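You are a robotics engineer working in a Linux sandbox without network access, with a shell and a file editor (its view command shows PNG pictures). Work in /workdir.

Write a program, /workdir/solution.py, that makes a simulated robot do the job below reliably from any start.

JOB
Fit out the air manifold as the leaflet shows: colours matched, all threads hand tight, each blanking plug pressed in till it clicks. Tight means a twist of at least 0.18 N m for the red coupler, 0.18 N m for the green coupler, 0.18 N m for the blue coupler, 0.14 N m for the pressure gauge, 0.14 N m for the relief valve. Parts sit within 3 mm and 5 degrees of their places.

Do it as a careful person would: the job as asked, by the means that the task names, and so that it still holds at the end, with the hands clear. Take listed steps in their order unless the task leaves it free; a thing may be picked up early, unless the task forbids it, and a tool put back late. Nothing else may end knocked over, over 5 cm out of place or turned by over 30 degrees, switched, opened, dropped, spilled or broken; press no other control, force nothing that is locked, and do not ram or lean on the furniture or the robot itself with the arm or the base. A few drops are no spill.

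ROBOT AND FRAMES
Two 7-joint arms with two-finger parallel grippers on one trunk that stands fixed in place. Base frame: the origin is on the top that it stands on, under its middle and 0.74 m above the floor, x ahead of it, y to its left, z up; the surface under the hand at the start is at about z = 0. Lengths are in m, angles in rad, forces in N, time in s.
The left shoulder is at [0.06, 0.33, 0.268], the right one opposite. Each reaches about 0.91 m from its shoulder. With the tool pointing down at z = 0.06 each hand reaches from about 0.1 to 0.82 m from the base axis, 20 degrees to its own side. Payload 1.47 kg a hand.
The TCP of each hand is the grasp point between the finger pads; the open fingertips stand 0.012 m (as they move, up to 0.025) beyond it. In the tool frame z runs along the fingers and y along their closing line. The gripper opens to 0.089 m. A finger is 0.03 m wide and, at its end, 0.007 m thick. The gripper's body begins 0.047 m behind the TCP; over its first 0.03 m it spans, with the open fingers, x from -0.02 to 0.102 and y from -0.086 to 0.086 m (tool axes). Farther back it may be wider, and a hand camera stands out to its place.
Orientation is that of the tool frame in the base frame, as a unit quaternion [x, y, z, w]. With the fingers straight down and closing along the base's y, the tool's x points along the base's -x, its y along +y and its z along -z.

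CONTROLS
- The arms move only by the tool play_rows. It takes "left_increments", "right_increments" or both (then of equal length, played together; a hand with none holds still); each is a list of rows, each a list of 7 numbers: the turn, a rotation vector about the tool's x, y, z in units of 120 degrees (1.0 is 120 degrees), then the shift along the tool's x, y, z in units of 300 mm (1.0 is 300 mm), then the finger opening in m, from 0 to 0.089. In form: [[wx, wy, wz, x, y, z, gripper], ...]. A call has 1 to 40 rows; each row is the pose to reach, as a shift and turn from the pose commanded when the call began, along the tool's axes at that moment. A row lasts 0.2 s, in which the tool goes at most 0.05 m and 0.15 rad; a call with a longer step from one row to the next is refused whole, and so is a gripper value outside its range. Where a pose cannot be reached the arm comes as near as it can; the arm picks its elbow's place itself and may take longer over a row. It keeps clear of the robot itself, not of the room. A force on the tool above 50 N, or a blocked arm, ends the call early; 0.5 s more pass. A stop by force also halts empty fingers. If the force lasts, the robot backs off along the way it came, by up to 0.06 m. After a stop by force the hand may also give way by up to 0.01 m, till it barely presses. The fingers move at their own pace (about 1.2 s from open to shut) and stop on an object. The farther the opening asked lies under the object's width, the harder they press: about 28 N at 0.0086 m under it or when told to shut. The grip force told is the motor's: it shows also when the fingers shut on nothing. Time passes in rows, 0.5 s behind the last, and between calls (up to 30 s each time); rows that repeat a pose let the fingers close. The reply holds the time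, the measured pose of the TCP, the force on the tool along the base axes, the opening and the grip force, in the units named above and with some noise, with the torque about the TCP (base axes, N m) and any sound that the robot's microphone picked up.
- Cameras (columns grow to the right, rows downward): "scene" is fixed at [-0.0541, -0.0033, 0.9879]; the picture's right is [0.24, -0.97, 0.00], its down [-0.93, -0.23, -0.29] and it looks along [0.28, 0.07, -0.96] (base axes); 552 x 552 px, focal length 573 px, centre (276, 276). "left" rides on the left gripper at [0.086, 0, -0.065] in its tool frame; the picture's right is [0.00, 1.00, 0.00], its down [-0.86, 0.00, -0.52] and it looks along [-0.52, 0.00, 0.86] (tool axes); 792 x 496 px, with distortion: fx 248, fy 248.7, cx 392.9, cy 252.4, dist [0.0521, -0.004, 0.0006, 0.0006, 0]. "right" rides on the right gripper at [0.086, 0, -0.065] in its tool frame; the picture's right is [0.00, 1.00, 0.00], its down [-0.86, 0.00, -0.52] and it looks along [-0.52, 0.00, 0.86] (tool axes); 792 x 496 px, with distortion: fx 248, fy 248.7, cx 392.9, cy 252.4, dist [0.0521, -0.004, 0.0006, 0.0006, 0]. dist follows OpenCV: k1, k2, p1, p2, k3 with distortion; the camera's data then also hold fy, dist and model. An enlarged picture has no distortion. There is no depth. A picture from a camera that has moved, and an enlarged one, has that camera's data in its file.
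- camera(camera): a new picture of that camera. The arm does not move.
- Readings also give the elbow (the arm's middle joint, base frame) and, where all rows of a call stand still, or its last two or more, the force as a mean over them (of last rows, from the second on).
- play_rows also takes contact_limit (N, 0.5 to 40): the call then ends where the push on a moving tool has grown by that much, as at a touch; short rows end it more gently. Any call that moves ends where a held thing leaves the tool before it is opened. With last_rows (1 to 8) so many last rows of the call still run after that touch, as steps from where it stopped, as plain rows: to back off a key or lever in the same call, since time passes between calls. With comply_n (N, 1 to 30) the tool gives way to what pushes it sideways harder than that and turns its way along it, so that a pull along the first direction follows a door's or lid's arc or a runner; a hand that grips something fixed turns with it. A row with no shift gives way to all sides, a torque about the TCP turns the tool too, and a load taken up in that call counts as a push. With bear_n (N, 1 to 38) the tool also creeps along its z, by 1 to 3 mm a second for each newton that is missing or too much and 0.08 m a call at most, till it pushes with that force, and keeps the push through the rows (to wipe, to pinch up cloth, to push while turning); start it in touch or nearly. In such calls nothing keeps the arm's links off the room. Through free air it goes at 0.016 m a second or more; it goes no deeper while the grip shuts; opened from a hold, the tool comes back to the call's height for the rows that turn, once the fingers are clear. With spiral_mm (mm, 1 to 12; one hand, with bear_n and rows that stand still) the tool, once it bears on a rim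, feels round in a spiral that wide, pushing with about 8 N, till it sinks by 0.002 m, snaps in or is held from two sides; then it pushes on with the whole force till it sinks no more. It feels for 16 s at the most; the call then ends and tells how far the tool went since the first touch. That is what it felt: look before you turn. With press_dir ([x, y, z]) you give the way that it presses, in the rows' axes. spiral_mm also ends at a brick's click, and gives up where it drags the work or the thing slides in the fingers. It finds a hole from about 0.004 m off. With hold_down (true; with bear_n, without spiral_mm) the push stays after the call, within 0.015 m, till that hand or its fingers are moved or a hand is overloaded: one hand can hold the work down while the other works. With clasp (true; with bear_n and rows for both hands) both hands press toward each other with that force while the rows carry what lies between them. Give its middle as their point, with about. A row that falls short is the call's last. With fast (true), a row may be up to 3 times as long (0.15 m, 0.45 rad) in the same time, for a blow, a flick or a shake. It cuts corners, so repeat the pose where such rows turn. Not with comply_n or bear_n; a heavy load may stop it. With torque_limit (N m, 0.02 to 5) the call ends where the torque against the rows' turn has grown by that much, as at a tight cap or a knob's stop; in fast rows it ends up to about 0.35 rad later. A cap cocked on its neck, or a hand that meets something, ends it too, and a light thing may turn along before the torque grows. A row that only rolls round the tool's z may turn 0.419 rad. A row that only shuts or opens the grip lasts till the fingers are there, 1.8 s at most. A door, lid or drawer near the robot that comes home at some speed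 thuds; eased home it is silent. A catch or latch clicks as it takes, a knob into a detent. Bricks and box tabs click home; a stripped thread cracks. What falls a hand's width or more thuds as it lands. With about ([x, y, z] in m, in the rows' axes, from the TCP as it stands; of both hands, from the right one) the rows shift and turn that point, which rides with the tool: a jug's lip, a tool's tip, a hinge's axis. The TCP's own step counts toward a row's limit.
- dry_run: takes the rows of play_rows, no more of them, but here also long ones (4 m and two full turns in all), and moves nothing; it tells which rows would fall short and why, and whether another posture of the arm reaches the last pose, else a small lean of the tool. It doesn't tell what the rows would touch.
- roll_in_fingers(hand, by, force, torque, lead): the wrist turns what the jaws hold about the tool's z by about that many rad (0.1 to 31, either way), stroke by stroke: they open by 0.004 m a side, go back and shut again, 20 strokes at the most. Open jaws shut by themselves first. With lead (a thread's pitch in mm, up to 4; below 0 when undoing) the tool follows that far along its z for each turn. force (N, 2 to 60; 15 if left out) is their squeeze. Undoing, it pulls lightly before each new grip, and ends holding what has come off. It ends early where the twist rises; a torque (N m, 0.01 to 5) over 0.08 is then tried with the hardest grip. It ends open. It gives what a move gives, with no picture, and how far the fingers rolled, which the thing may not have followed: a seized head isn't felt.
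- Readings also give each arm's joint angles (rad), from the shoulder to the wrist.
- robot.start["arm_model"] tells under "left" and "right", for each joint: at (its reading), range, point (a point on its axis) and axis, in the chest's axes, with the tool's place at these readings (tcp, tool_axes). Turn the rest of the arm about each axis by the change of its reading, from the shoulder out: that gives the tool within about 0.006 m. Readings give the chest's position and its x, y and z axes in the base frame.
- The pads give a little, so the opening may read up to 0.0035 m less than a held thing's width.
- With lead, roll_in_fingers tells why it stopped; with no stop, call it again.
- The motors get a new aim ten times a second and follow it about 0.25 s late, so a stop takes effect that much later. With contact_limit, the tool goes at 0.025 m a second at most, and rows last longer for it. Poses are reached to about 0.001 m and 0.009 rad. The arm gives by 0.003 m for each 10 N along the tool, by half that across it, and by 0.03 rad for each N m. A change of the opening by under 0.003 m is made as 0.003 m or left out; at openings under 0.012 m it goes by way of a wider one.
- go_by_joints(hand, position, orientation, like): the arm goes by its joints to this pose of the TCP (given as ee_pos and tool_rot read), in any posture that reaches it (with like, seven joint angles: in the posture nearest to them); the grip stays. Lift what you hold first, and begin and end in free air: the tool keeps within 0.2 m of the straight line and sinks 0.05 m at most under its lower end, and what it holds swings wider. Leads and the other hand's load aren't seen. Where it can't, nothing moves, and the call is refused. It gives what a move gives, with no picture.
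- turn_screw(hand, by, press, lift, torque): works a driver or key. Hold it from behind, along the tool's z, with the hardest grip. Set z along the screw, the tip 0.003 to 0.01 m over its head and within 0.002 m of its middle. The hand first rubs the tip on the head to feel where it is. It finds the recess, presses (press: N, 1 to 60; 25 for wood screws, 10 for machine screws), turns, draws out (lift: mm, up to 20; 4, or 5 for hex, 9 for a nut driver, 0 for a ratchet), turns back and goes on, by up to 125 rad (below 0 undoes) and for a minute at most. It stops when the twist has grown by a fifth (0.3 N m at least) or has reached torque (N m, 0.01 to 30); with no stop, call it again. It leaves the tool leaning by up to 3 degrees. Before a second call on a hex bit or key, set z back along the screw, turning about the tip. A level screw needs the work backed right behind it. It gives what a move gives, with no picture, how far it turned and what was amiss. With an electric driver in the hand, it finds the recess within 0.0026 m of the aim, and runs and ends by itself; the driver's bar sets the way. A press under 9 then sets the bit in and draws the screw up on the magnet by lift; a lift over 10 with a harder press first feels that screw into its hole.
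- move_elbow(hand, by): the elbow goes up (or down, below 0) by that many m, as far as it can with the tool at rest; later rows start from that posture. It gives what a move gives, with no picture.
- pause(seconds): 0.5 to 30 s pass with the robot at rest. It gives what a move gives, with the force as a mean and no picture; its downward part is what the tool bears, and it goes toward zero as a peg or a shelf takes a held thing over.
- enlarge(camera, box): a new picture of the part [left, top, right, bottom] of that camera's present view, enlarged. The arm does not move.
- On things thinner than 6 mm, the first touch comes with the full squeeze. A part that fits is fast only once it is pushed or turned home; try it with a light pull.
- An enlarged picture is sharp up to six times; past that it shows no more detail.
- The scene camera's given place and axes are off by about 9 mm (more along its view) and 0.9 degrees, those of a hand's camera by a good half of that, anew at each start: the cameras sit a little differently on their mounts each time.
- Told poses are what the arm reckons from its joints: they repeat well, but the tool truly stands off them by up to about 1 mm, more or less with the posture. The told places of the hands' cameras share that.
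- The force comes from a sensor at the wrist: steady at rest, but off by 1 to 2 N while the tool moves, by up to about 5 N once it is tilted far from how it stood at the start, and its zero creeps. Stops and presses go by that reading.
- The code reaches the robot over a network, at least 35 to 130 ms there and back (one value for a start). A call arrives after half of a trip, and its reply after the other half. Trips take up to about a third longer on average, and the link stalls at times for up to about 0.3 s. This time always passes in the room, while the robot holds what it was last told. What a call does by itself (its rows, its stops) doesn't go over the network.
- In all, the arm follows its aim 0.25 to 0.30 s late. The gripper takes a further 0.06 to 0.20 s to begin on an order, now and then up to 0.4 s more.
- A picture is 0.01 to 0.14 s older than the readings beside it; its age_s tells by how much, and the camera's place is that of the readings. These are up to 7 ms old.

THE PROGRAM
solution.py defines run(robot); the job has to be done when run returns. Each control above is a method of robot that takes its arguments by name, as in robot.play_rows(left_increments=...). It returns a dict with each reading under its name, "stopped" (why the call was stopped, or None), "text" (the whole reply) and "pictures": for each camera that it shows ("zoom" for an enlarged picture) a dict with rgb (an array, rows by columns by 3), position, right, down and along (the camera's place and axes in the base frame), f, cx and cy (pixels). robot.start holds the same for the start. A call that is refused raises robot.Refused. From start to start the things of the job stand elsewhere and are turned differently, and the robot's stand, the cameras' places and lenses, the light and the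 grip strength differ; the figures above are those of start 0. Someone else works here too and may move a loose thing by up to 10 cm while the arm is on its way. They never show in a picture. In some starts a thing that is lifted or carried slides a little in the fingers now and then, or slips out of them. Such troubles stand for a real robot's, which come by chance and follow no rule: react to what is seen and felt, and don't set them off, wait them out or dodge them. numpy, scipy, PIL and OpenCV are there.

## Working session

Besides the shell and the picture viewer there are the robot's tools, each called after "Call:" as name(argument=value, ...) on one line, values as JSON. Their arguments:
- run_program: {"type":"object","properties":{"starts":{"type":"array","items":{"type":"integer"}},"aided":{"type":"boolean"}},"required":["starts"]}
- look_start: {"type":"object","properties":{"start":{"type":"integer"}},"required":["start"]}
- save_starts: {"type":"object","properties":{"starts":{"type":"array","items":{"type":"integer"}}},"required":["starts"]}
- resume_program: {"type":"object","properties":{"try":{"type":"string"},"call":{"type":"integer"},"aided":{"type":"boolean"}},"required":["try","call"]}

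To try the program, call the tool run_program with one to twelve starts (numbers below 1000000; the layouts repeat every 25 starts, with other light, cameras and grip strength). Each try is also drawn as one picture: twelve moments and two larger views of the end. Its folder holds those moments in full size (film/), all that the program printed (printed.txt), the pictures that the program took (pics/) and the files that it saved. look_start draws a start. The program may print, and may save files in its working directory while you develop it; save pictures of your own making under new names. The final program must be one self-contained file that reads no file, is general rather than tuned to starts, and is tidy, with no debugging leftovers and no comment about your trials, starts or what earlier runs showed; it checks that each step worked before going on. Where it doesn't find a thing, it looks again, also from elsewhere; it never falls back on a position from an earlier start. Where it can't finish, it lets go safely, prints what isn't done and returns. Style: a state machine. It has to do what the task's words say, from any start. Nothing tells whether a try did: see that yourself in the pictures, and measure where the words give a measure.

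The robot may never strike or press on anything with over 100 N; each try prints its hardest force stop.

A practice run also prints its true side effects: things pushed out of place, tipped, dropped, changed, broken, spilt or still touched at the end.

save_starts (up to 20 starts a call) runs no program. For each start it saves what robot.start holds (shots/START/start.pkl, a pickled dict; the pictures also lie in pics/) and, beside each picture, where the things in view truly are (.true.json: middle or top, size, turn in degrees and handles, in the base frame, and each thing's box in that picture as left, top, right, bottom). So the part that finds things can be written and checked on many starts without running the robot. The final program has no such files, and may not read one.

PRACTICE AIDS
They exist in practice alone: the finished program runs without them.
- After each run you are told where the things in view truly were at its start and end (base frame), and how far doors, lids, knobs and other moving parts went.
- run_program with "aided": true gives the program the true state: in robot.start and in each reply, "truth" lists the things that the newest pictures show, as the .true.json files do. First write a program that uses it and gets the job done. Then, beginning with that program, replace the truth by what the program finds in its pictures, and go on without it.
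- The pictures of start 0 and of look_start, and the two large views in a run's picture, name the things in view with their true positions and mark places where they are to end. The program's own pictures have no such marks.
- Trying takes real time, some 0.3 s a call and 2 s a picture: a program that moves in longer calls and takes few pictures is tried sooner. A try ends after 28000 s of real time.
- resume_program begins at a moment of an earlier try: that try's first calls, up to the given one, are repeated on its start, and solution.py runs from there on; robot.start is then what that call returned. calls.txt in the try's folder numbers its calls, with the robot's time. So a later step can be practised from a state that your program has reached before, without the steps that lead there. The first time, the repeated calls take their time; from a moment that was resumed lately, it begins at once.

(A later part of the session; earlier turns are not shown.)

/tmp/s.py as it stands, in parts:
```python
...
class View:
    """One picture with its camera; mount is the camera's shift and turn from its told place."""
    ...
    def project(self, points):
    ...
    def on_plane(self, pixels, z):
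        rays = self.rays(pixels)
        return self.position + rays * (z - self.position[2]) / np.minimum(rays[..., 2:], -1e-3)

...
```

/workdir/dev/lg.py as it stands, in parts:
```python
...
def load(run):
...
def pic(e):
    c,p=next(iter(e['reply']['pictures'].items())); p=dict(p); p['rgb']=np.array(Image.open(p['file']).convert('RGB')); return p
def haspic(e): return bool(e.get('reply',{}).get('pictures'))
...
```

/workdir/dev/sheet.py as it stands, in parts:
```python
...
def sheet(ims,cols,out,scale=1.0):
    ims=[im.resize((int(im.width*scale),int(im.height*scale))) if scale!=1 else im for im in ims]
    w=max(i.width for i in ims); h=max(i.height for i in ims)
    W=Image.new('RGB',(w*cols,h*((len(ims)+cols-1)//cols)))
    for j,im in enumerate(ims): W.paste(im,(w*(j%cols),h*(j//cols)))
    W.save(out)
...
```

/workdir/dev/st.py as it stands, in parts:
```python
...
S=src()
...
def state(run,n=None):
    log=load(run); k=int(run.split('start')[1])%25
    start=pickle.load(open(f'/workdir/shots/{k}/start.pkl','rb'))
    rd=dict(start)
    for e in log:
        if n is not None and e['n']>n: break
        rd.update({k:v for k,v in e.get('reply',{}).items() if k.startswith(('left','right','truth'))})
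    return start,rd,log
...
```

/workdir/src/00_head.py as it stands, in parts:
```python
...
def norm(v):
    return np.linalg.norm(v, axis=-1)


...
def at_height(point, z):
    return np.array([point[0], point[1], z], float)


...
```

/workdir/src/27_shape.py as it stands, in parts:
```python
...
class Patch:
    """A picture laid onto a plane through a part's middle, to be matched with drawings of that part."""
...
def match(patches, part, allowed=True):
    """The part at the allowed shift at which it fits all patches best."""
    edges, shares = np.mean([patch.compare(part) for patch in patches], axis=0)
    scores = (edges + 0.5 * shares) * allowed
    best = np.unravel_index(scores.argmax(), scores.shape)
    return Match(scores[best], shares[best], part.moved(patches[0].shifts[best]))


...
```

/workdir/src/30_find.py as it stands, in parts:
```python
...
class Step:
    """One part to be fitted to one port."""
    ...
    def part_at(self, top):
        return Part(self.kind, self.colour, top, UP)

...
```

```bash
cd /workdir; cat src/40_plan.py src/45_transfer.py src/50_arm.py src/55_calib.py
```

```text
# ---------------------------------------------------------------- postures and routes

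TRAVEL_HEIGHT, LOOKOUT_HEIGHT = 0.195, 0.34
SELF_GAP = 0.023


def cost_of(choice):
    return choice.cost


def is_flipped(joints):
    """Close to its own foot an arm only reaches down with the wrist turned over."""
    return np.abs(joints[..., 4]) > np.pi / 2


@dataclass
class Station:
    """A way to bring one hand down to a point: the tool's turn, and its places and postures from the top down."""
    side: str
    cost: float
    yaw: float
    lean: float
    places: np.ndarray
    postures: np.ndarray
    room: float

    @property
    def axes(self):
        return tool_down(self.yaw, self.lean)

    @property
    def flipped(self):
        return bool(is_flipped(self.postures[0]))

    def is_like(self, other):
        return (self.side == other.side and abs(self.lean - other.lean) < 0.2 and abs(wrap(self.yaw - other.yaw)) < 0.5
                and norm(self.places[-1] - other.places[-1]) < 0.03)


class Planner:
    """Chooses postures and routes that keep clear of the robot itself and of what was seen.

    Stations like those in spurned, at which something went wrong, are taken last.
    """

    def __init__(self, chains, bench):
        self.chains, self.bench = chains, bench
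        self.spurned = []

    def gaps(self, side, joints, opening, skip=None):
        """How much room each posture has to spare, the fingers and the other arm's moving links aside."""
        chain = self.chains[side]
        other = self.chains[SIDES[side == "left"]]
        balls = chain.balls(joints, opening)[:, :-FINGER_BALLS]
        radii, links = chain.radii[:-FINGER_BALLS], chain.links[:-FINGER_BALLS]
        moving, outer, inner = links >= 2, links >= 5, links <= 2
        column = ARM_BALLS[(ARM_BALLS[:, 0] <= 1) & (ARM_BALLS[:, 2] == 0), 1:]
        fixed = np.vstack([MAST_BALLS, np.vstack([column, SHOULDER_SWEEP]) + np.r_[other.foot, 0]])
        low = balls[..., 2] - radii
        gaps = [ball_gaps(balls[:, outer], radii[outer], balls[:, inner], radii[inner]) - SELF_GAP,
                ball_gaps(balls[:, moving], radii[moving], fixed[:, :3], fixed[:, 3]) - SELF_GAP,
                low[:, (links >= 3) & (links < 7)].min(1) - 0.05,
                low[:, links == 7].min(1) - 0.008,
                (self.bench.room_to_wall(balls) - radii).min(1),
                self.bench.room_to_things(balls[:, outer], radii[outer], skip) - 0.001]
        return np.min(gaps, axis=0)

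    def finger_gaps(self, places, turns, opening, skip):
        """How much room the open fingers have at each of these poses."""
        balls = np.array([[x, side * (opening / 2 + radius), z, radius] for side, x, (z, radius)
                          in product((-1, 1), (-.01, 0, .01), ((.02, .005), (.008, .006), (-.01, .01)))])
        centres = places[:, None] + np.einsum("nij,kj->nki", turns, balls[:, :3])
        return self.bench.room_to_things(centres, balls[:, 3], skip)

    def room_to_leaflet(self, side, joints, opening):
        chain = self.chains[side]
        return (self.bench.room_to_leaflet(chain.balls(joints, opening)) - chain.radii)[:, chain.links >= 3].min(1)

    def slack(self, side, joints):
        limits = self.chains[side].limits
        return np.minimum(joints - limits[:, 0], limits[:, 1] - joints)

    def seeds(self, side, position):
        chain = self.chains[side]
        turn = chain.mirror[1] * azimuth(position - chain.foot)
        plain = [[turn + s, -0.5, -s, 2.5, -s / 2, 1.1, 0] for s in (0, -0.6, 0.6)]
        flipped = [[turn + s, -0.5, -0.8 * s, 2.7, 2.7, -0.9, 0] for s in (0.6, 1.0, 1.4)]
        return np.array(plain + flipped)

    def postures(self, side, position, turns):
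        """Postures for each of the tool's turns, and the index of the turn that each serves."""
        chain = self.chains[side]
        seeds = self.seeds(side, position)
        index = np.repeat(np.arange(len(turns)), len(seeds))
        joints, axes = np.tile(seeds, (len(turns), 1)), turns[index]
        rolled = np.einsum("nji,nj->ni", chain.pose(joints)[1], axes[:, :, 0])
        joints[:, 6] = chain.mirror[1] * azimuth(rolled)
        joints, solved = chain.solve(position, axes, joints)
        joints[:, 6] = wrap(joints[:, 6])
        solved &= ~is_flipped(joints) | ((joints[:, 4] > 0) & (joints[:, 5] < 0))
        solved &= is_flipped(joints) | (joints[:, 5] > 0) | (axes[:, 2, 2] > -0.8)
        return joints[solved], index[solved]

    def clear_of_shoulders(self, point, room):
        """The point, moved out level until it lies ahead of both shoulders and the mast, and that far from them."""
        point = np.maximum(point, [0.1, -np.inf, -np.inf])
        for foot in [chain.foot for chain in self.chains.values()] + [np.zeros(3)]:
            away = at_height(point, 0) - foot
            point = point + unit(away) * max(0.0, room - norm(away))
        return point

    def stations(self, side, point, opening, now, lean=0.0, hold=np.zeros(3), roll=0.0, yaws=ALL_YAWS):
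        """All ways to bring the spot hold, given in the tool's axes, down to the point; the best first."""
        chain = self.chains[side]
        turns = np.array([tool_down(yaw, lean) for yaw in yaws])
        top = self.clear_of_shoulders(at_height(point, max(point[2], TRAVEL_HEIGHT)), 0.165)
        joints, index = self.postures(side, top, turns)
        if not len(joints):
            return []
        goal = point - turns[index] @ hold
        over = goal + np.clip(top[2] - goal[:, 2:], 0, 0.05) * UP
        places = np.stack([np.broadcast_to(top, goal.shape), (top + over) / 2, over, goal], 1)
        postures, fits = [joints], np.ones(len(joints), bool)
        for k in (1, 2, 3):
            joints, solved = chain.solve(places[:, k], turns[index], joints, rounds=8)
            postures.append(joints)
            fits &= solved
        postures += [joints + turn * np.eye(7)[6] for turn in (-roll, -roll / 2, roll / 2, roll) if turn]
        postures = np.stack(postures, 1)
        flat = postures.reshape(-1, 7)
        gaps = self.gaps(side, flat, opening, point).reshape(len(postures), -1).min(1)
        room = self.room_to_leaflet(side, flat, opening).reshape(len(postures), -1).min(1)
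        slack = self.slack(side, postures).min(1)
        fits &= (gaps > 0) & (slack.min(1) > 0.04) & (np.abs(postures[..., 5]).min(1) > 0.2)
        pinch = np.maximum(0, 0.001 - self.finger_gaps(goal, turns[index], opening, point))
        cost = (3 * np.maximum(0, 1 - gaps / 0.02) ** 2 + 25 * np.maximum(0, 0.02 - room) + 3000 * pinch
                + 2 * (np.maximum(0, 1 - slack / [.4, .4, .4, .2, .2, .3, .5]) ** 2).sum(1)
                + 0.3 * np.abs(postures[:, 0, 2]) + 0.04 * np.abs(postures[:, 0] - now).sum(1)
                + 12 * abs(lean) + 3 * is_flipped(joints) + 3 * (is_flipped(joints) != is_flipped(now))
                + 4 * max(0, norm(at_height(point, 0) - chain.foot) - 0.45))
        stations = [Station(side, cost[k], yaws[index[k]], lean, places[k], postures[k], room[k])
                    for k in np.flatnonzero(fits)]
        for station in stations:
            station.cost += 15 * sum(map(station.is_like, self.spurned))
        return sorted(stations, key=cost_of)

    def roll_room(self, side, joints, opening, skip):
        """The least and the greatest angle to which the tool can roll about its z from this posture."""
        turns = np.arange(-13, 14) / 10
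        postures = joints + np.outer(turns * self.chains[side].mirror[1], np.eye(7)[6])
        barred = turns[(self.gaps(side, postures, opening, skip) < 0.011) | (np.abs(postures[:, 6]) > 2.6)]
        return float(max([-1.4, *barred[barred < -0.45]]) + 0.1), float(min([1.4, *barred[barred > 0.45]]) - 0.1)

    def leg(self, start, goal):
        return np.linspace(start, goal, 2 + int(np.abs(goal - start).max() / 0.1))

    def route(self, side, start, goal, opening, other_balls, loaded=False):
        """Postures to pass on the way from start to goal, or None."""
        chain = self.chains[side]
        ends = np.array([start, goal])
        least_gap = min(0.004, self.gaps(side, ends, opening).min() - 0.002)
        least_room = min(0.02, self.room_to_leaflet(side, ends, opening).min() - 0.005)
        apart = ball_gaps(chain.balls(ends, opening), chain.radii, *other_balls)
        if apart[1] < SELF_GAP:
            return None
        least_apart = min(0.04, apart.min() - 0.002)
        positions, axes = chain.pose(ends)
        floor = min(positions[:, 2].min(), TRAVEL_HEIGHT) - 0.012
        upright = min(0.9, -axes[:, 2, 2].max() - 0.02) if loaded else -0.5

        def is_free(a, b):
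            joints = self.leg(a, b)
            positions, axes = chain.pose(joints)
            return (positions[:, 2].min() > floor and -axes[:, 2, 2].max() > upright
                    and self.room_to_leaflet(side, joints, opening).min() >= least_room
                    and ball_gaps(chain.balls(joints, opening), chain.radii, *other_balls).min() >= least_apart
                    and self.gaps(side, joints, opening).min() >= least_gap)

        if is_free(start, goal):
            return [goal]
        vias = self.vias(side, {bool(flip) for flip in is_flipped(ends)})
        vias = np.vstack([np.c_[vias[:, :6], np.full(len(vias), roll)]
                          for roll in (start[6], ends[:, 6].mean(), goal[6])])
        vias = vias[(self.gaps(side, vias, opening) > 0.01) & (self.room_to_leaflet(side, vias, opening) > least_room)]
        out, back = norm(vias - start), norm(vias - goal)
        leaves = [k for k in np.argsort(out)[:60] if is_free(start, vias[k])]
        arrives = [k for k in np.argsort(back)[:60] if is_free(vias[k], goal)]
        pairs = sorted(product(leaves, arrives),
                       key=lambda p: out[p[0]] + norm(vias[p[0]] - vias[p[1]]) + back[p[1]] + (p[0] != p[1]))
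        for a, b in pairs[:400]:
            if a == b or is_free(vias[a], vias[b]):
                return [vias[a], goal] if a == b else [vias[a], vias[b], goal]
        return None

    def vias(self, side, flips):
        """Roomy postures all round the arm's foot, with the tool pointing down."""
        chain = self.chains[side]
        ring = []
        for flip, reach, height in product(sorted(flips), (0.22, 0.3), (0.22, 0.32, 0.4)):
            position = chain.foot + [reach, 0, height]
            seed = self.seeds(side, position)[3 * flip]
            joints, solved = chain.solve(position, tool_down(np.pi * flip), seed)
            ring += [joints[0] + turn * np.eye(7)[0] for turn in np.arange(-2.0, 2.01, 0.33) if solved[0]]
        ring = np.array(ring)
        return ring[self.slack(side, ring)[:, :6].min(1) > 0.03]

    def parking(self, side, now, opening, avoid):
        """High postures that leave room for the balls to avoid, the best first."""
        chain = self.chains[side]
        vias = self.vias(side, {bool(is_flipped(now))})
        vias = np.vstack([np.c_[vias[:, :6], np.full(len(vias), roll)] for roll in (now[6], 0)])
        positions = chain.pose(vias)[0]
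        vias = vias[(positions[:, 2] > 0.3) & (positions[:, 0] > chain.foot[0])]
        vias = vias[(self.gaps(side, vias, opening) > 0.01) & (self.room_to_leaflet(side, vias, opening) > 0.02)]
        balls = chain.balls(vias, opening).reshape(-1, 1, 3)
        apart = ball_gaps(balls, np.zeros(1), *avoid).reshape(-1, len(chain.radii)) - chain.radii
        return vias[np.argsort(norm(vias - now) + 150 * (np.maximum(0, 0.14 - apart) ** 2).sum(1))]


# ---------------------------------------------------------------- choosing how to take a part and where to

UPRIGHT_LEANS = (0.0, -0.13, -0.24, -0.33)
FALLEN_LEANS = (0.0, -0.25, -0.4, -0.52, 0.4, 1.05, 1.17)
LEAST_LEAN, MOST_LEAN = -0.56, 1.25
REST_SPOTS = ((0, 0.075), (0, 0.11), (-0.07, 0.09), (0.07, 0.09))


class Grasp(NamedTuple):
    """The tool's lean and possible yaws, how far the part then tilts toward the camera, and its width."""
    lean: float
    yaws: np.ndarray
    tilt: float
    width: float


@dataclass
class Transfer:
    """Takes a part to its port, or to a rest on the table from which it can be taken better."""
    cost: float
    part: Part
    width: float
    opening: float
    pick: Station
    place: Station
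    to_port: bool


def grasps(part):
    kind = part.kind
    if part.is_upright:
        return [Grasp(lean, ALL_YAWS, 0.0, kind.width) for lean in UPRIGHT_LEANS]
    toward = azimuth(part.axis)
    ways = [Grasp(lean, [toward + turn] if np.sin(part.tilt) > 0.1 else ALL_YAWS, sign * part.tilt, kind.width)
            for lean in FALLEN_LEANS for sign, turn in ((1, 0), (-1, np.pi))]
    if kind is not RING and abs(part.axis[2]) < 0.1:
        ways.append(Grasp(0.0, [toward - np.pi / 2, toward + np.pi / 2], part.tilt, kind.length))
    return ways


def support_of(part):
    """The height of what the fingertips would meet beside the part."""
    if part.is_stored:
        return PEG_TOP if part.kind is PLUG else BOARD_TOP
    return part.lowest


def fingertip_depth(spots, lean):
    """How far the lowest fingertip corner lies under spots between the pads."""
    return (FINGER_HALF_WIDTH * abs(np.sin(lean)) + spots[..., 0] * np.sin(lean)
            + (FINGERTIP - spots[..., 2]) * np.cos(lean))


def choose_hold(kind, *limits):
    """The spot between the pads, nearest the usual one, that keeps the fingertips within each (lean, depth)."""
    spots = np.array([[x, 0, z] for x, z in product(np.arange(-20, 21) / 2000, np.arange(16, 49) / 2000)])
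    for lean, depth in limits:
        spots = spots[fingertip_depth(spots, lean) <= depth - 0.0009]
    return min(spots, key=lambda spot: norm((spot - [0, 0, kind.beyond]) / [0.015, 1, 0.008]), default=None)


class Chooser:
    """Finds the cheapest transfer for a step."""

    def __init__(self, planner, arms, step):
        self.planner, self.bench, self.arms, self.step = planner, planner.bench, arms, step

    def best(self, part):
        plans = [plan for grasp in grasps(part) for plan in self.to_port(part, grasp)]
        for toll, progress in ((30, True), (60, False)):
            if all(plan.cost > toll for plan in plans):
                plans += [replace(plan, cost=plan.cost + toll) for grasp in grasps(part)
                          for plan in self.to_rest(part, grasp, progress)]
        return min(plans, key=cost_of, default=None)

    def to_port(self, part, grasp):
        kind, step = part.kind, self.step
        if grasp.width != kind.width:
            return []
        lean = grasp.lean + grasp.tilt
        goal = at_height(self.bench.manifold.stud(step.port), kind.seated - kind.waist)
        entered = max(kind.seated, step.mouth - 0.008 + kind.length) - kind.waist
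        floor = step.mouth if kind is PLUG else MANIFOLD_TOP
        return self.transfers(part, grasp, [goal], lean, entered - floor, roll=0.5 if kind.twist and not lean else 0)

    def to_rest(self, part, grasp, progress):
        """Transfers that set the part down more upright than it lay or, without progress, just elsewhere."""
        if progress and (part.is_upright or grasp.width != part.kind.width):
            return []
        tilt = np.sign(grasp.tilt) * np.pi / 2 * (part.tilt > 2.2) if progress else grasp.tilt
        height = part.laid(np.zeros(3), abs(tilt)).waist[2]
        goals = [at_height(goal, height) for goal in self.free_rests(part)]
        plans = self.transfers(part, grasp, goals, grasp.lean + grasp.tilt - tilt, height)
        return [replace(plan, to_port=False) for plan in plans]

    def free_rests(self, part):
        spots = [self.bench.manifold.spot(*spot) for spot in REST_SPOTS]
        return [spot for spot in spots
                if all(other is part or norm((other.top - spot)[:2]) > 0.06 for other in self.bench.loose)]

    def transfers(self, part, grasp, goals, lean, depth, roll=0.0):
        hold = choose_hold(part.kind, (grasp.lean, part.waist[2] - support_of(part)), (lean, depth))
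        if hold is None or not LEAST_LEAN < lean < MOST_LEAN:
            return []
        spot = part.waist if grasp.width == part.kind.width else part.middle
        opening = grasp.width + (0.012 if part.measured else 0.018)
        plans = []
        for side, arm in self.arms.items():
            picks = self.planner.stations(side, spot, opening, arm.joints, grasp.lean, hold, yaws=grasp.yaws)
            if not part.is_stored:
                least_room = min(0, self.bench.room_to_leaflet(spot) - 0.035)
                picks = [replace(pick, cost=pick.cost + 600 * max(0, least_room - pick.room)) for pick in picks]
            places = [place for goal in (goals if picks else ()) for place
                      in self.planner.stations(side, goal, opening, arm.joints, lean, hold, roll)]
            plans += [Transfer(pick.cost + place.cost + 0.1 * np.linalg.norm(pick.postures[0] - place.postures[0]),
                               part, grasp.width, opening, pick, place, True)
                      for pick, place in product(picks, places) if pick.flipped == place.flipped]
        return sorted(plans, key=cost_of)[:1]

    def aside(self, plan, held):
        """The transfer under way, led to a rest instead of its goal; None if the arm reaches none."""
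        arm, lean = self.arms[plan.place.side], plan.place.lean
        part = held.out_of(np.zeros(3), plan.place.axes)
        height = max(part.waist[2] - part.lowest, fingertip_depth(held.waist, lean))
        places = [place for goal in self.free_rests(plan.part) for place in self.planner.stations(
            arm.side, at_height(goal, height), plan.opening, arm.joints, lean, held.waist)
            if place.flipped == plan.place.flipped]
        return replace(plan, place=min(places, key=cost_of), to_port=False) if places else None


# ---------------------------------------------------------------- moving an arm

SIDEWAYS_GIVE = 0.00015
ROW_TURN, ROW_SHIFT = np.radians(120), 0.3


class Arm:
    """One arm with its hand and camera; readings is shared by both arms."""

    def __init__(self, robot, side, readings):
        self.robot, self.side, self.readings = robot, side, readings
        self.chain = Chain(robot.start, side)
        self.opening = min(WIDE_OPEN, round(self.width, 3))
        place, axes = View(robot.start["pictures"][side]).told
        tool = Rotation.from_quat(robot.start[side + "_tool_rot"]).as_matrix()
        self.camera_place, self.camera_axes = (place - robot.start[side + "_ee_pos"]) @ tool, tool.T @ axes
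        self.mount = np.zeros(6)
        self.sounds = []
        self.aim = self.position, self.axes

    @property
    def position(self):
        return np.array(self.readings[self.side + "_ee_pos"])

    @property
    def axes(self):
        return Rotation.from_quat(self.readings[self.side + "_tool_rot"]).as_matrix()

    @property
    def joints(self):
        return np.array(self.readings[self.side + "_joint angles"])

    @property
    def width(self):
        return self.readings[self.side + "_grip_width"]

    @property
    def force(self):
        return np.array(self.readings[self.side + "_force"])

    def holds(self, width):
        return abs(self.width - width) < 0.004 and self.width > self.opening + 0.001

    def balls(self):
        return self.chain.balls(self.joints, self.opening)[0], self.chain.radii

    def command(self, name, **arguments):
        try:
            reply = getattr(self.robot, name)(**arguments)
        except self.robot.Refused as refusal:
            raise Setback(f"{name} was refused: {refusal}") from None
        self.sounds += [line for line in reply["text"].splitlines() if line.startswith("heard")]
        self.readings.update({key: value for key, value in reply.items() if key.startswith(SIDES)})
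        return reply

    def aim_here(self):
        """Rows start from the commanded pose; after a stop or a touch that is the tool's own."""
        self.aim = self.position, self.axes

    def play(self, rows, **limits):
        reply = self.command("play_rows", **{self.side + "_increments": rows}, **limits)
        here, frame = self.aim
        self.aim = (here + frame @ rows[-1][3:6] * ROW_SHIFT,
                    frame @ Rotation.from_rotvec(np.array(rows[-1][:3]) * ROW_TURN).as_matrix())
        if reply["stopped"] or "bear_n" in limits:
            self.aim_here()
        return reply

    def rows_along(self, points, axes=None, pace=0.03):
        """Rows that pass the points in turn; the tool takes its new axes on the first stretch."""
        here, frame = self.aim
        turn = np.zeros(3) if axes is None else Rotation.from_matrix(frame.T @ axes).as_rotvec()
        rows, shift, turned = [], np.zeros(3), np.zeros(3)
        for point in points:
            goal = (point - here) @ frame
            count = int(max(norm(goal - shift) / pace, norm(turn - turned) / 0.13)) + 1
            for share in np.arange(1, count + 1) / count:
                rows.append([*((turned + share * (turn - turned)) / ROW_TURN).tolist(),
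                             *((shift + share * (goal - shift)) / ROW_SHIFT).tolist(), float(self.opening)])
            shift, turned = goal, turn
        return rows

    def still(self, count=1):
        return [[0, 0, 0, 0, 0, 0, float(self.opening)]] * count

    def glide(self, *points, axes=None, pace=0.03, **limits):
        """Moves through free air and comes to rest; anything that stops the move is a setback."""
        for remaining in (points, points[-1:]):
            rows = self.rows_along(remaining, axes, pace)
            reply = self.play(rows + rows[-1:] * 2, **limits)
            if reply["stopped"]:
                raise Setback(f"the {self.side} hand was stopped: {reply['stopped']}")
            if norm(self.position - points[-1]) < 0.0015:
                return
            self.aim_here()
        if norm(self.position - points[-1]) > 0.004:
            raise Setback(f"the {self.side} hand does not reach its goal")

    def feel_along(self, point, force, pace=0.002):
        """Moves slowly toward the point; tells whether it met this force on the way."""
        rows = self.rows_along([point], pace=max(pace, norm(point - self.aim[0]) / 36))
        return bool(self.play(rows + rows[-1:] * 2, contact_limit=force)["stopped"])

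    def bear(self, force):
        """Pushes along the tool with this force, and eases what the last push has built up sideways."""
        ease = (self.force @ self.axes * [1, 1, 0] * SIDEWAYS_GIVE / ROW_SHIFT).tolist()
        self.play([[0, 0, 0, *ease, float(self.opening)]] * 8, bear_n=force)

    def back_off(self, distance):
        """Draws the tool back along its fingers, whatever it was last told."""
        rows = self.rows_along([self.aim[0] - distance * self.aim[1][:, 2]], pace=0.008)
        self.play(rows + rows[-1:] * 2)
        self.aim_here()

    def grip(self, opening):
        self.opening = opening
        return self.play(self.still())

    def swing(self, goal, stride=1.0):
        """Goes to a posture by the joints, in pieces short enough to keep to the planned line."""
        start = self.joints
        count = int(np.abs((goal - start) * [1, 1, 1, 1, 1, 1.4, 0.3]).max() / stride) + 1
        for joints in np.linspace(start, goal, count + 1)[1:]:
            (position,), (axes,) = self.chain.pose(joints)
            try:
                reply = self.command("go_by_joints", hand=self.side, position=position.tolist(), like=joints.tolist(),
                                     orientation=Rotation.from_matrix(axes).as_quat().tolist())
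            except Setback:
                if stride < 0.2:
                    raise
                self.swing(joints, stride / 3)
                continue
            self.aim = position, axes
            if reply["stopped"]:
                self.aim_here()
                raise Setback(f"the {self.side} arm was stopped on its way: {reply['stopped']}")

    def unwind(self):
        """Frees a wrist that has come to the end of its range; the TCP stays where it is."""
        joints = self.joints
        if np.abs(joints[[4, 6]]).max() > 3.0:
            joints[6] = np.clip(joints[6], -2.5, 2.5)
            axes = self.chain.pose(joints)[1][0]
            joints[4] = np.clip(joints[4], -2.7, 2.7)
            self.swing(self.chain.solve(self.position, axes, joints)[0][0])

    def look(self):
        return View(self.command("camera", camera=self.side)["pictures"][self.side], self.mount)

    def expected_view(self, *pose):
        """The camera's place and lens at a pose of the tool, or at its present one, without a new picture."""
        position, axes = pose or (self.position, self.axes)
        right, down, along = (axes @ self.camera_axes).T
        return View(dict(self.robot.start["pictures"][self.side], right=right, down=down, along=along,
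                         position=position + axes @ self.camera_place), self.mount)

    def look_closely(self, point, radius, mount=None):
        """An enlarged picture of the ball of this radius round the point, or None if out of view."""
        mount = self.mount if mount is None else mount
        view = self.expected_view()
        view.set_mount(mount)
        if not view.sees(point, margin=12):
            return None
        reach = np.abs(view.project(point + radius * np.vstack([view.axes.T[:2], -view.axes.T[:2]]))
                       - view.project(point)).max(0)
        half = view.size / 2 * np.clip((2 * reach / view.size).max(), 1 / 6, 0.5)
        middle = np.clip(view.project(point), half, view.size - half)
        box = np.round(np.r_[middle - half, middle + half]).astype(int).tolist()
        return View(self.command("enlarge", camera=self.side, box=box)["pictures"]["zoom"], mount)


def fit_mount(sightings, manifold):
    """Finds the camera's mount and the manifold's place from studs seen in many poses; also counts those that fit."""
    def manifold_at(values):
        return Manifold(at_height(values[6:8], 0), heading(values[8]))

    def misfits(values):
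        errors = []
        for view, port, pixel in sightings:
            view.set_mount(values[:6])
            stud = manifold_at(values).stud(port)
            errors.append((view.on_plane(pixel, stud[2]) - stud)[:2])
        return np.array(errors)

    def residuals(values):
        errors = misfits(values) / 0.0002
        return np.r_[(errors / (1 + norm(errors)[:, None] ** 2) ** 0.25).ravel(), (values - guess) / doubt]

    guess = np.r_[np.zeros(6), manifold.middle[:2], azimuth(manifold.along)]
    doubt = np.r_[[0.004] * 3, [0.006] * 3, 0.015, 0.015, 0.05]
    values = least_squares(residuals, guess, x_scale=doubt).x
    return values[:6], manifold_at(values), int((norm(misfits(values)) < 0.0006).sum())
```

```bash
cd /workdir/dev; for f in mk.sh trace.py drop.py ed.py ex.py ex2.py ex3.py gs.py ev.py calls.py st.py lg.py; do echo "=== $f"; cat $f; done; ls ../runs
```

```text
=== mk.sh
#!/bin/bash
# mk.sh [driver]: builds solution.py; with a driver, that replaces the job
cd /workdir
if [ "$1" = final ]; then cat src/*.py > solution.py; else cat src/*.py $@ dev/wrap.py > solution.py; fi
python3 -m py_compile solution.py
=== trace.py

# ---- development tracing
QUIET = {'orient', 'calibrate', 'survey', 'choose', 'grasp', 'carry', 'seat', 'approach', 'tighten', 'press', 'check', 'finish'}
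def _traced(name):
    f = getattr(Job, name)
    def g(self, *a, **k):
        SPY.tag = f"{name} {self.step.port + ' ' + self.step.kind.name if self.step else ''}"; n = SPY.n; held = self.held
        r = f(self, *a, **k)
        if name == 'examine': print(f'[{n}] ex>{r.name[:4]}', *[f'{(p.middle * 1e3).round().astype(int)} {np.degrees(p.tilt):.0f}' for p in self.bench.parts_for(self.step) if p.measured])
        elif name == 'search' and r is not State.SEARCH: print(f'[{n}] se>{r.name[:4]}')
        elif name not in QUIET and name not in ('search', 'recover'): print(f'[{n}] {name}>{r.name[:4]}')
        if name == 'choose' and r is State.GRASP and (self.plan.part.measured or not self.plan.to_port): p = self.plan; print(f'[{n}] {self.step.kind.name[:5]} {p.pick.side[0]} {p.pick.lean:.2f}>{p.place.lean:.2f} {"port" if p.to_port else "rest"} c{p.cost:.0f} w{p.width}')
        if name == 'carry' and norm(self.held.top - held.top) > 0: print(f'[{n}] {self.step} slid', ((self.held.top - held.top) * 1e3).round(1))
        if name == 'survey':
            pickle.dump(dict(M=(self.bench.manifold.middle, self.bench.manifold.along), **{s: a.mount for s, a in self.arms.items()}), open('state.pkl', 'wb'))
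            if len(self.bench.loose) != 11: print('found', len(self.bench.loose))
        if name == 'finish': print('calls', SPY.n, 'clock', SPY.clock)
        return r
    setattr(Job, name, g)
for _s in State:
    if hasattr(Job, _s.name.lower()): _traced(_s.name.lower())
=== drop.py

# ---- practice only: lets parts fall, to exercise the recovery
_rise, _travel = Job.rise, Job.travel
DROPS = {}
def _plan(job):
    if not DROPS:
        rng = np.random.default_rng(int(abs(job.robot.start['left_ee_pos'][0]) * 1e4) + SEED)
        for k in (rng.integers(0, 3), rng.integers(3, 6), rng.integers(6, 8), rng.integers(8, 11)):
            DROPS[job.steps[k]] = rng.choice(['low', 'top', 'mid'], p=[.4, .3, .3])
def _fall(job, arm):
    how = DROPS[job.step]; DROPS[job.step] = None; o = arm.opening
    arm.grip(o + 0.02); arm.grip(o); r = job.robot.pause(seconds=2)
    t = [t for t in job.robot.camera(camera='scene')['truth'] if job.step.kind.name in t['name'] and (job.step.colour or '') in t['name']]
    print(f'[{SPY.n}] DROP {how} {job.step.kind.name} at', arm.position.round(2), *[f"{t['centre']} {t['tilt']}" for t in t if t['centre'][2] != 0.015 and abs(t['centre'][2] - .048) > .001])
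    raise Setback('dropped')
def rise(self, arm):
    _plan(self)
    if self.held and DROPS.get(self.step) == 'low':
        arm.glide(arm.aim[0] + 0.025 * UP); _fall(self, arm)
    _rise(self, arm)
    if self.held and DROPS.get(self.step) == 'top': _fall(self, arm)
def travel(self, station, opening=None):
    if self.held and DROPS.get(self.step) == 'mid':
        arm = self.arm; self.follow_route(arm, (arm.joints + station.postures[0]) / 2); _fall(self, arm)
    return _travel(self, station, opening)
Job.rise, Job.travel = rise, travel
SEED = 0
=== ed.py
def sub(f,a,b):
    f='/workdir/src/'+f; s=open(f).read(); assert s.count(a)==1,(f,a,s.count(a)); open(f,'w').write(s.replace(a,b))
def between(f,a,b):
    s=open('/workdir/src/'+f).read(); return s[s.index(a):s.index(b,s.index(a))]
=== ex.py
"""replays examines: ex.py RUN [n ...]"""
from st import *
import cv2,time
def overlay(v,part,col,im):
    pl=S.square_to(part.axis)
    for s in part.kind.sections:
        for d in s[:2]:
            for r in (s.radius,s.bore):
                if r: cv2.polylines(im,[np.int32(v.project(S.circle(part.top-d*part.axis,r,pl)).round())],True,col,1)
def examines(run):
    log=load(run); stt=pickle.load(open(f'/workdir/runs/{run}/state.pkl','rb')); es=[e for e in log if haspic(e) and e['tag'].startswith('examine')]
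    for a,b in zip(es[::2],es[1::2]):
        _,port,name=a['tag'].split(' ',2); kind=[k for k in S.KINDS if k.name==name][0]; step=S.Step(kind,port)
        views=[S.View(pic(e),stt[e['kw']['camera']]) for e in (a,b)]
        A=np.vstack([np.eye(3)-np.outer(r,r) for r in[v.rays(v.size/2) for v in views]]); c=np.linalg.lstsq(A,np.concatenate([A[3*i:3*i+3]@v.position for i,v in enumerate(views)]),rcond=None)[0]
        yield a['n'],views,step,S.Manifold(*stt['M']),c,[t for t in b['reply'].get('truth',[]) if name in t['name'] and S.norm(t['centre']-c)<0.05]
if __name__=='__main__':
  ims=[]
  for n,views,step,M,c,T in examines(sys.argv[1]):
    if len(sys.argv)>2 and str(n) not in sys.argv[2:]: continue
    t0=time.time(); kind=step.kind; port=step.part_at(S.at_height(M.stud(step.port),kind.seated)); part=step.part_at(c+kind.length/2*S.UP)
    hs=[0.003]+[0.013]*(kind is S.RING)+[0.042,kind.seated-kind.length]*M.covers(c,0.03)
    a=S.norm(c-port.middle)<0.03 and S.measure(views,[port]); b=S.measure_near(views,part,hs,[])
    f=lambda p:p and f'{(p.middle*1e3).round(0)} {np.degrees(p.tilt):.0f}'
    print(n,'true',*[f"{np.array(t['centre'])*1e3} {t['tilt']}" for t in T],'| port',f(a),'| near',f(b),f'{time.time()-t0:.0f}s')
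    for v in views:
        im=v.rgb.copy()
        for p,col in((a,(255,0,0)),(b,(0,255,0))):
            if p: overlay(v,p,col,im)
        ims.append(Image.fromarray(im[60:436,170:620]).resize((300,250)))
  sheet(ims,4,'/workdir/v/a.png')
=== ex2.py
from ex import *
cv2.setNumThreads(1)
out=[]
for run in sys.argv[2:]:
  for n,views,step,M,c,T in examines(run):
    kind=step.kind
    if kind is not S.RING: continue
    part=step.part_at(c+kind.length/2*S.UP); hs=[0.003,0.013]+[0.042,0.046]*M.covers(c,0.03)
    rough=sorted([f for h in hs for f in S.rough_matches(views,part,S.at_height(part.middle,h),0.025,[])],key=lambda f:-f.score)[:5]
    fits=[S.refine([S.Patch(v,g.part,0.004,0.0003) for v in views],g.part,S.square_to(g.part.axis)) for g in rough]
    for f in fits:
        true=any(S.norm(t['centre']-f.part.middle)<0.004 and abs(t['tilt']-min(np.degrees(f.part.tilt),180-np.degrees(f.part.tilt)))<15 for t in T)
        out.append((run,n,true,f.score,f.part.top,f.part.axis))
pickle.dump(out,open(sys.argv[1],'wb'))
=== ex3.py
from ex import *
D=pickle.load(open('ex_a.pkl','rb'))+pickle.load(open('ex_b.pkl','rb')); V={}
for run in set(d[0] for d in D):
    for n,views,*_ in examines(run): V[run,n]=views
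def best():
    seen=set()
    for run,n,true,score,top,axis in sorted(D,key=lambda d:(not d[2],-d[3])):
        if (run,n,true) in seen or score<0.74: continue
        seen.add((run,n,true)); yield run,n,true,score,S.Part(S.RING,None,top,axis),V[run,n]
if __name__=='__main__':
  for run,n,true,score,p,views in best():
    ms=[S.match([S.Patch(v,p,0.0009,0.0003)],p) for v in views]
    print(run[2:],n,true,f'{score:.2f} tilt {np.degrees(p.tilt):.0f} edges',[round(float(m.score-m.share/2),2) for m in ms],'share',[round(float(m.share),2) for m in ms])
=== gs.py
"""sightings in grasp against the truth"""
from st import *
res={}
for run in sys.argv[1:]:
    log=load(run); stt=pickle.load(open(f'/workdir/runs/{run}/state.pkl','rb'))
    for e in log:
        if e['tag'].startswith('grasp') and haspic(e):
            _,port,name=e['tag'].split(' ',2); kind=[k for k in S.KINDS if k.name==name][0]; view=S.View(pic(e),stt[e['kw']['camera']])
            mid=view.on_plane(view.size/2,kind.stored)
            ts=[t for t in e['reply']['truth'] if name in t['name'] and t['centre'][2]<0.035]
            t=min(ts,key=lambda t:S.norm((t['centre']-mid)[:2])); top=S.at_height(t['centre'],kind.stored)
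            seen=S.find_rims(view,kind.rims,top,0.012,least=0)
            part=S.Step(kind,port).part_at(top+[.002,-.001,0]); m=S.match([S.Patch(view,part,0.012,0.0003)],part)
            seen2=S.find_rims(view,kind.rims,m.part.top,0.0015,least=0)
            res.setdefault(name,[]).append((m.score,m.share,S.norm(seen-top)*1e3,S.norm(m.part.top-top)*1e3,S.norm(m.part.top-seen)*1e3,S.norm(seen2-top)*1e3))
for k,r in res.items(): r=np.array(r); print(k,'score',np.sort(r[:,0])[:4].round(2),'share',np.sort(r[:,1])[:3].round(2),'rim err',np.median(r[:,2]).round(2),'match err',np.median(r[:,3]).round(2),np.sort(r[:,3])[-3:].round(1),'diff',np.median(r[:,4]).round(2),np.sort(r[:,4])[-3:].round(1),'both',np.median(r[:,5]).round(2),r[:,5].max().round(1))
=== ev.py
"""events from the truth in a log: slides, drops, moves"""
from lg import *
from scipy.spatial.transform import Rotation as R
np.set_printoptions(precision=0,suppress=True,linewidth=250)
def events(run):
    log=load(run); st={}; last={}; rel0=None; out=[]
    for e in log:
        r=e.get('reply')
        if not r: continue
        st.update({k:v for k,v in r.items() if k.startswith(('left','right'))})
        kw=e['kw']; side=kw.get('hand') or kw.get('camera') or ('left' if 'left_increments' in kw else 'right')
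        if r.get('stopped') and 'force on the tool changed' not in r['stopped'] and 'sank' not in r['stopped'] and 'twist' not in r['stopped']: out.append(f"{e['n']} {e['tag']} STOP {r['stopped'][:100]}")
        for l in r['text'].split('\n'):
            if l.startswith('heard') and 'snap' not in l: out.append(f"{e['n']} {e['tag']} {l}")
        if side=='scene' or side+'_ee_pos' not in st: continue
        p=np.array(st[side+'_ee_pos']); A=R.from_quat(st[side+'_tool_rot']).as_matrix()
        T=r.get('truth',[])
        near=[t for t in T if np.linalg.norm(np.array(t['centre'])-p)<0.045 and 'board' not in t['name'] and 'manifold' not in t['name']]
        near.sort(key=lambda t:np.linalg.norm(np.array(t['centre'])-p))
        held=near[0] if near and abs(st[side+'_grip_width']-near[0]['size'][0])<0.004 and e['tag'].startswith(('grasp','carry')) else None
        if held:
            rel=(np.array(held['centre'])-p)@A*1e3
            if rel0 is None: rel0=rel; t0=held['tilt']
            elif np.linalg.norm(rel-rel0)>1.8 or abs(held['tilt']-t0)>2: out.append(f"{e['n']} {e['tag']} SLIDE {rel-rel0} tilt {held['tilt']}"); rel0=rel; t0=held['tilt']
        elif not e['tag'].startswith('carry'): rel0=None
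        for t in T:
            c=np.array(t['centre'])
            if c[2]>0.04 and 'board' not in t['name'] and 'leaflet' not in t['name'] and 'can' not in t['name'] or t is held: continue
            olds=last.setdefault(t['name'],[])
            if not any(np.linalg.norm(c-o)<0.004 for o in olds):
                if e['n']>45 and (len(olds)>={'sealing ring':3,'parts board':2}.get(t['name'],1)): out.append(f"{e['n']} {e['tag']} NEW PLACE {t['name']} {c*1e3} tilt {t['tilt']} hand {p*1e3}")
                olds.append(c)
    return out
if __name__=='__main__':
    for run in sorted(glob.glob('/workdir/runs/'+sys.argv[1]+'*')):
        for l in events(run)[:int(sys.argv[2]) if len(sys.argv)>2 else 12]: print(run.split('start')[1],'|',l)
=== calls.py
from lg import *
import re
from scipy.spatial.transform import Rotation as R
np.set_printoptions(precision=1,suppress=True,linewidth=250)
log=load(sys.argv[1]); pat=sys.argv[2]; 
def short(r): return ' | '.join(l for l in r['text'].split('\n') if not l.startswith(('left','right','chest','clock')) or 'went' in l)
for e in log:
    if (re.fullmatch(r'\d+-\d+',pat) and int(pat.split('-')[0])<=e['n']<=int(pat.split('-')[1])) or re.search(pat,e['tag']):
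        kw=e['kw']; r=e.get('reply')
        if e['name'] in('enlarge','camera'):
            if len(sys.argv)>3: print(e['n'],e['name'],e['tag'])
            continue
        side=kw.get('hand') or ('left' if 'left_increments' in kw else 'right')
        k={a:b for a,b in kw.items() if a not in('hand','left_increments','right_increments','orientation','like','position','press_dir')}
        rows=kw.get(side+'_increments')
        print(e['n'],e['tag'][:12],side[0],e['name'][:6],k or '',(len(rows),np.array(rows[-1][3:6])*300,rows[-1][6]) if rows and 0 else (f'{len(rows)}r {np.array(rows[-1][3:6])*300}' if rows else ''),end=' ')
        if r is None: print('REFUSED',e['refused']); continue
        if side+'_ee_pos' in r: print('->',np.array(r[side+'_ee_pos'])*1e3,'F',np.array(r[side+'_force']),'w',round(r[side+'_grip_width']*1e3,1),'t',r['clock'],short(r).replace('the force on the tool changed by as much as was asked','CONTACT').split('; the commanded')[0][:170])
        else: print(short(r)[:150])
=== st.py
from lg import *
S=src()
np.set_printoptions(precision=3,suppress=True,linewidth=200)
def state(run,n=None):
    log=load(run); k=int(run.split('start')[1])%25
    start=pickle.load(open(f'/workdir/shots/{k}/start.pkl','rb'))
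    rd=dict(start)
    for e in log:
        if n is not None and e['n']>n: break
        rd.update({k:v for k,v in e.get('reply',{}).items() if k.startswith(('left','right','truth'))})
    return start,rd,log
def layout(k):
    """manifold and parts of a layout, from dev/lay.pkl"""
    return pickle.load(open('/workdir/dev/lay.pkl','rb'))[k]
=== lg.py
import pickle,sys,glob,numpy as np,json,os
from PIL import Image,ImageDraw
from sheet import sheet
def src():
    import types
    m=types.ModuleType('sol'); sys.modules['sol']=m
    code=''.join(open(f).read() for f in sorted(glob.glob('/workdir/src/*.py')))
    exec(compile(code,'sol','exec'),m.__dict__); return m
def load(run):
    if not run.startswith('/'): run='/workdir/runs/'+run
    log=pickle.load(open(run+'/log.pkl','rb'))
    files=[f for f in sorted(glob.glob(run+'/pics/*.png'),key=lambda f:int(os.path.basename(f).split('_')[0])) if not os.path.basename(f).startswith('000')]
    ps=[p for e in log for p in e.get('reply',{}).get('pictures',{}).values()]
    files=files[len(files)-len(ps):]
    assert len(ps)==len(files),(len(ps),len(files))
    for p,f in zip(ps,files): p['file']=f
    return log
def pic(e):
    c,p=next(iter(e['reply']['pictures'].items())); p=dict(p); p['rgb']=np.array(Image.open(p['file']).convert('RGB')); return p
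def haspic(e): return bool(e.get('reply',{}).get('pictures'))
def show(es,cols,scale=1,out='/workdir/v/a.png',crop=None):
    ims=[]
    for e in es:
        im=Image.fromarray(pic(e)['rgb'])
        if crop: im=im.crop(crop)
        if scale!=1: im=im.resize((int(im.width*scale),int(im.height*scale)),Image.LANCZOS)
        ImageDraw.Draw(im).text((3,3),f"{e['n']} {e['tag']}",fill=(255,255,0)); ims.append(im)
    sheet(ims,cols,out)
003_start5
004_start5
005_start0
006_start0
007_start0
008_start6
009_start1
010_start0
011_start0
012_start0
013_start0
013_start3
013_start4
014_start0
015_start0
016_start0
017_start0
018_start0
019_start0
020_start0
021_start0
021_start3
021_start4
022_start0
022_start10
022_start13
022_start16
022_start17
022_start18
022_start3
022_start4
023_start1
023_start11
023_start12
023_start2
023_start23
023_start5
023_start6
023_start7
023_start8
023_start9
024_start25
024_start29
024_start35
024_start41
025_start1
026_start13
026_start14
026_start21
026_start7
027_start7
028_start13
028_start14
028_start18
028_start7
029_start1
029_start2
029_start5
029_start6
029_start8
029_start9
030_start11
030_start12
030_start15
030_start3
```

```bash
cd /workdir/dev; export OMP_NUM_THREADS=1; (time python3 ex3.py) 2>&1 | tail -45 & (python3 gs.py 029_start1 029_start2 029_start5 029_start6 028_start7 028_start13 028_start14 028_start18) ; wait
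```

```text
0_start12 195 True 1.36 tilt 12 edges [0.87, 0.84] share [1.0, 1.0]
0_start12 178 True 1.34 tilt 20 edges [0.84, 0.85] share [0.99, 0.99]
0_start11 101 True 1.31 tilt 0 edges [0.84, 0.84] share [0.92, 0.95]
9_start6 183 True 1.26 tilt 4 edges [0.81, 0.75] share [0.93, 1.0]
9_start6 198 True 1.26 tilt 5 edges [0.77, 0.77] share [0.94, 1.0]
0_start3 131 True 1.23 tilt 23 edges [0.84, 0.79] share [0.96, 0.81]
9_start6 152 True 1.12 tilt 2 edges [0.54, 0.77] share [0.91, 0.92]
9_start6 252 True 1.11 tilt 7 edges [0.71, 0.66] share [0.8, 0.89]
9_start6 224 True 1.11 tilt 38 edges [0.72, 0.75] share [0.62, 0.87]
9_start6 165 True 1.09 tilt 1 edges [0.54, 0.69] share [0.97, 0.93]
9_start6 289 True 1.08 tilt 25 edges [0.71, 0.65] share [0.82, 0.81]
9_start6 116 True 1.05 tilt 69 edges [0.7, 0.64] share [0.69, 0.87]
0_start12 301 True 1.05 tilt 4 edges [0.67, 0.65] share [0.77, 0.8]
9_start2 180 True 1.05 tilt 1 edges [0.69, 0.69] share [0.8, 0.65]
0_start12 286 True 1.04 tilt 3 edges [0.68, 0.64] share [0.71, 0.8]
0_start12 316 True 1.04 tilt 6 edges [0.56, 0.66] share [0.83, 0.88]
9_start6 317 True 0.95 tilt 6 edges [0.64, 0.57] share [0.63, 0.77]
0_start11 101 False 1.16 tilt 17 edges [0.71, 0.73] share [0.86, 0.92]
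9_start6 252 False 1.07 tilt 24 edges [0.66, 0.63] share [0.79, 0.93]
9_start6 152 False 1.02 tilt 31 edges [0.46, 0.64] share [0.97, 0.92]
0_start12 316 False 1.00 tilt 17 edges [0.5, 0.64] share [0.87, 0.89]
9_start2 180 False 1.00 tilt 21 edges [0.61, 0.63] share [0.82, 0.7]
0_start12 301 False 0.98 tilt 19 edges [0.61, 0.6] share [0.74, 0.75]
0_start12 286 False 0.97 tilt 24 edges [0.57, 0.59] share [0.74, 0.8]
9_start6 183 False 0.85 tilt 69 edges [0.46, 0.29] share [1.0, 1.0]
9_start6 198 False 0.85 tilt 69 edges [0.46, 0.28] share [1.0, 1.0]
9_start6 165 False 0.83 tilt 32 edges [0.47, 0.21] share [0.93, 0.99]
9_start6 289 False 0.80 tilt 69 edges [0.46, 0.33] share [0.75, 0.89]
9_start6 116 False 0.74 tilt 75 edges [0.14, 0.48] share [0.95, 0.82]

real	0m5.458s
user	0m4.581s
sys	0m0.509s
sealing ring score [0.85 0.96 1.07 1.08] share [0.17 0.3  0.64] rim err 0.83 match err 0.73 [1.8 1.8 2. ] diff 0.51 [0.8 0.8 0.8] both 0.83 2.0
coupler score [0.87 0.91 0.92 0.95] share [0.36 0.5  0.56] rim err 1.08 match err 1.12 [2.2 2.3 2.6] diff 0.46 [1.1 1.1 1.2] both 1.09 2.1
pressure gauge score [1.14 1.14 1.15 1.16] share [0.71 0.77 0.77] rim err 0.51 match err 0.58 [1.1 1.6 2.2] diff 0.51 [0.9 1.  1.4] both 0.51 1.5
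relief valve score [0.76 0.8  0.84 0.87] share [0.68 0.76 0.77] rim err 1.14 match err 1.7 [2.4 2.6 2.8] diff 0.43 [1.  1.1 1.3] both 1.14 2.7
blanking plug score [0.85 0.85 0.9  0.91] share [0.39 0.6  0.62] rim err 1.17 match err 1.12 [2.3 2.3 2.5] diff 0.49 [ 1.3  1.4 15.7] both 1.17 2.3
```

```bash
cd /workdir/dev; export OMP_NUM_THREADS=1; cat > gs2.py <<'E'
"""low scoring sightings in grasp"""
from st import *
import cv2
res=[]
for run in sys.argv[1:]:
    log=load(run); stt=pickle.load(open(f'/workdir/runs/{run}/state.pkl','rb'))
    for e in log:
        if e['tag'].startswith('grasp') and haspic(e):
            _,port,name=e['tag'].split(' ',2); kind=[k for k in S.KINDS if k.name==name][0]; view=S.View(pic(e),stt[e['kw']['camera']])
            mid=view.on_plane(view.size/2,kind.stored)
            ts=[t for t in e['reply']['truth'] if name in t['name'] and t['centre'][2]<0.035]
            if not ts: continue
            t=min(ts,key=lambda t:S.norm((t['centre']-mid)[:2])); top=S.at_height(t['centre'],kind.stored)
            if t['tilt']>3: continue
            part=S.Step(kind,port).part_at(top+[.002,-.001,0]); m=S.match([S.Patch(view,part,0.012,0.0003)],part)
            res.append((m.share,m.score,run,e['n'],name,port,view.rgb,view.project(top)))
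res.sort(key=lambda r:r[0]); ims=[]
for sh,sc,run,n,name,port,rgb,px in res[:16]:
    print(f'{sh:.2f} {sc:.2f}',run,n,name,port)
    im=Image.fromarray(rgb).crop((px[0]-200,px[1]-150,px[0]+200,px[1]+210)).resize((240,216)); ImageDraw.Draw(im).text((3,3),f'{run[4:]} {n} {sh:.2f}',fill=(255,255,0)); ims.append(im)
sheet(ims,4,'/workdir/v/a.png')
E
python3 gs2.py $(cd ../runs; ls -d 02[5689]_* 030_*)
```

```text
Traceback (most recent call last):
  File "/workdir/dev/gs2.py", line 6, in <module>
    log=load(run); stt=pickle.load(open(f'/workdir/runs/{run}/state.pkl','rb'))
  File "/workdir/dev/lg.py", line 11, in load
    log=pickle.load(open(run+'/log.pkl','rb'))
                    ~~~~^^^^^^^^^^^^^^^^^^^^^
FileNotFoundError: [Errno 2] No such file or directory: '/workdir/runs/025_start1/log.pkl'
```

View /workdir/v/a.png

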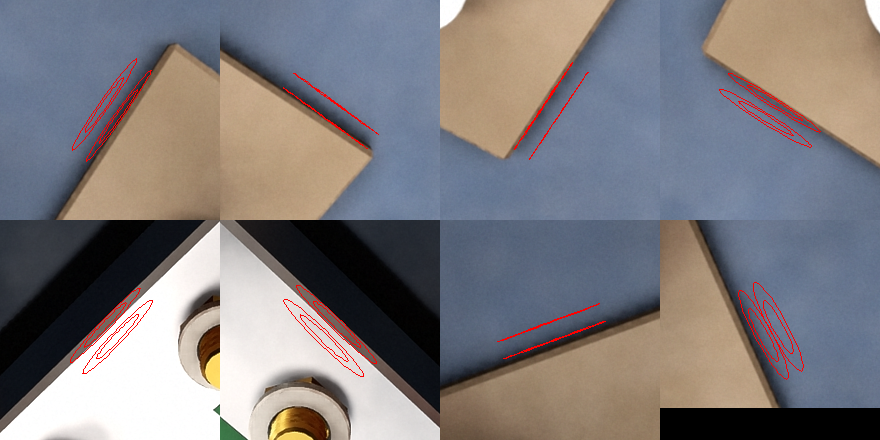

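```bash
cd /workdir/dev; export OMP_NUM_THREADS=1; python3 gs2.py $(cd ../runs; for d in 02[2-9]_* 030_*; do [ -f $d/log.pkl -a -f $d/state.pkl ] && echo $d; done) 2>&1 | tail -20
```

```text
Traceback (most recent call last):
  File "/workdir/dev/gs2.py", line 9, in <module>
    _,port,name=e['tag'].split(' ',2); kind=[k for k in S.KINDS if k.name==name][0]; view=S.View(pic(e),stt[e['kw']['camera']])
                                                                                                        ~~~^^^^^^^^^^^^^^^^^^^
KeyError: 'scene'
```

```bash
cd /workdir/dev; export OMP_NUM_THREADS=1; sed -i "s/and haspic(e):/and haspic(e) and e['kw'].get('camera') in stt and e['tag'].count(' ')>=2 and e['name']=='enlarge':/" gs2.py; python3 gs2.py $(cd ../runs; for d in 02[3-9]_* 030_*; do [ -f $d/log.pkl -a -f $d/state.pkl ] && echo $d; done) 2>&1 | tail -20
```

```text
0.17 0.85 029_start2 157 sealing ring blue
0.30 0.96 029_start2 135 sealing ring green
0.36 0.92 029_start2 300 coupler blue
0.39 0.92 029_start6 626 blanking plug blue
0.46 0.80 029_start8 197 coupler green
0.50 0.96 029_start6 389 coupler green
0.55 0.86 026_start13 190 coupler green
0.56 0.87 028_start13 205 coupler green
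0.57 0.77 029_start9 418 blanking plug green
0.60 0.87 026_start21 227 coupler blue
0.60 0.85 029_start2 502 blanking plug blue
0.61 0.96 030_start11 281 coupler blue
0.62 1.01 029_start2 500 blanking plug blue
0.63 0.82 026_start13 324 blanking plug green
0.64 1.07 029_start5 86 sealing ring red
0.65 0.95 029_start2 251 coupler green
```

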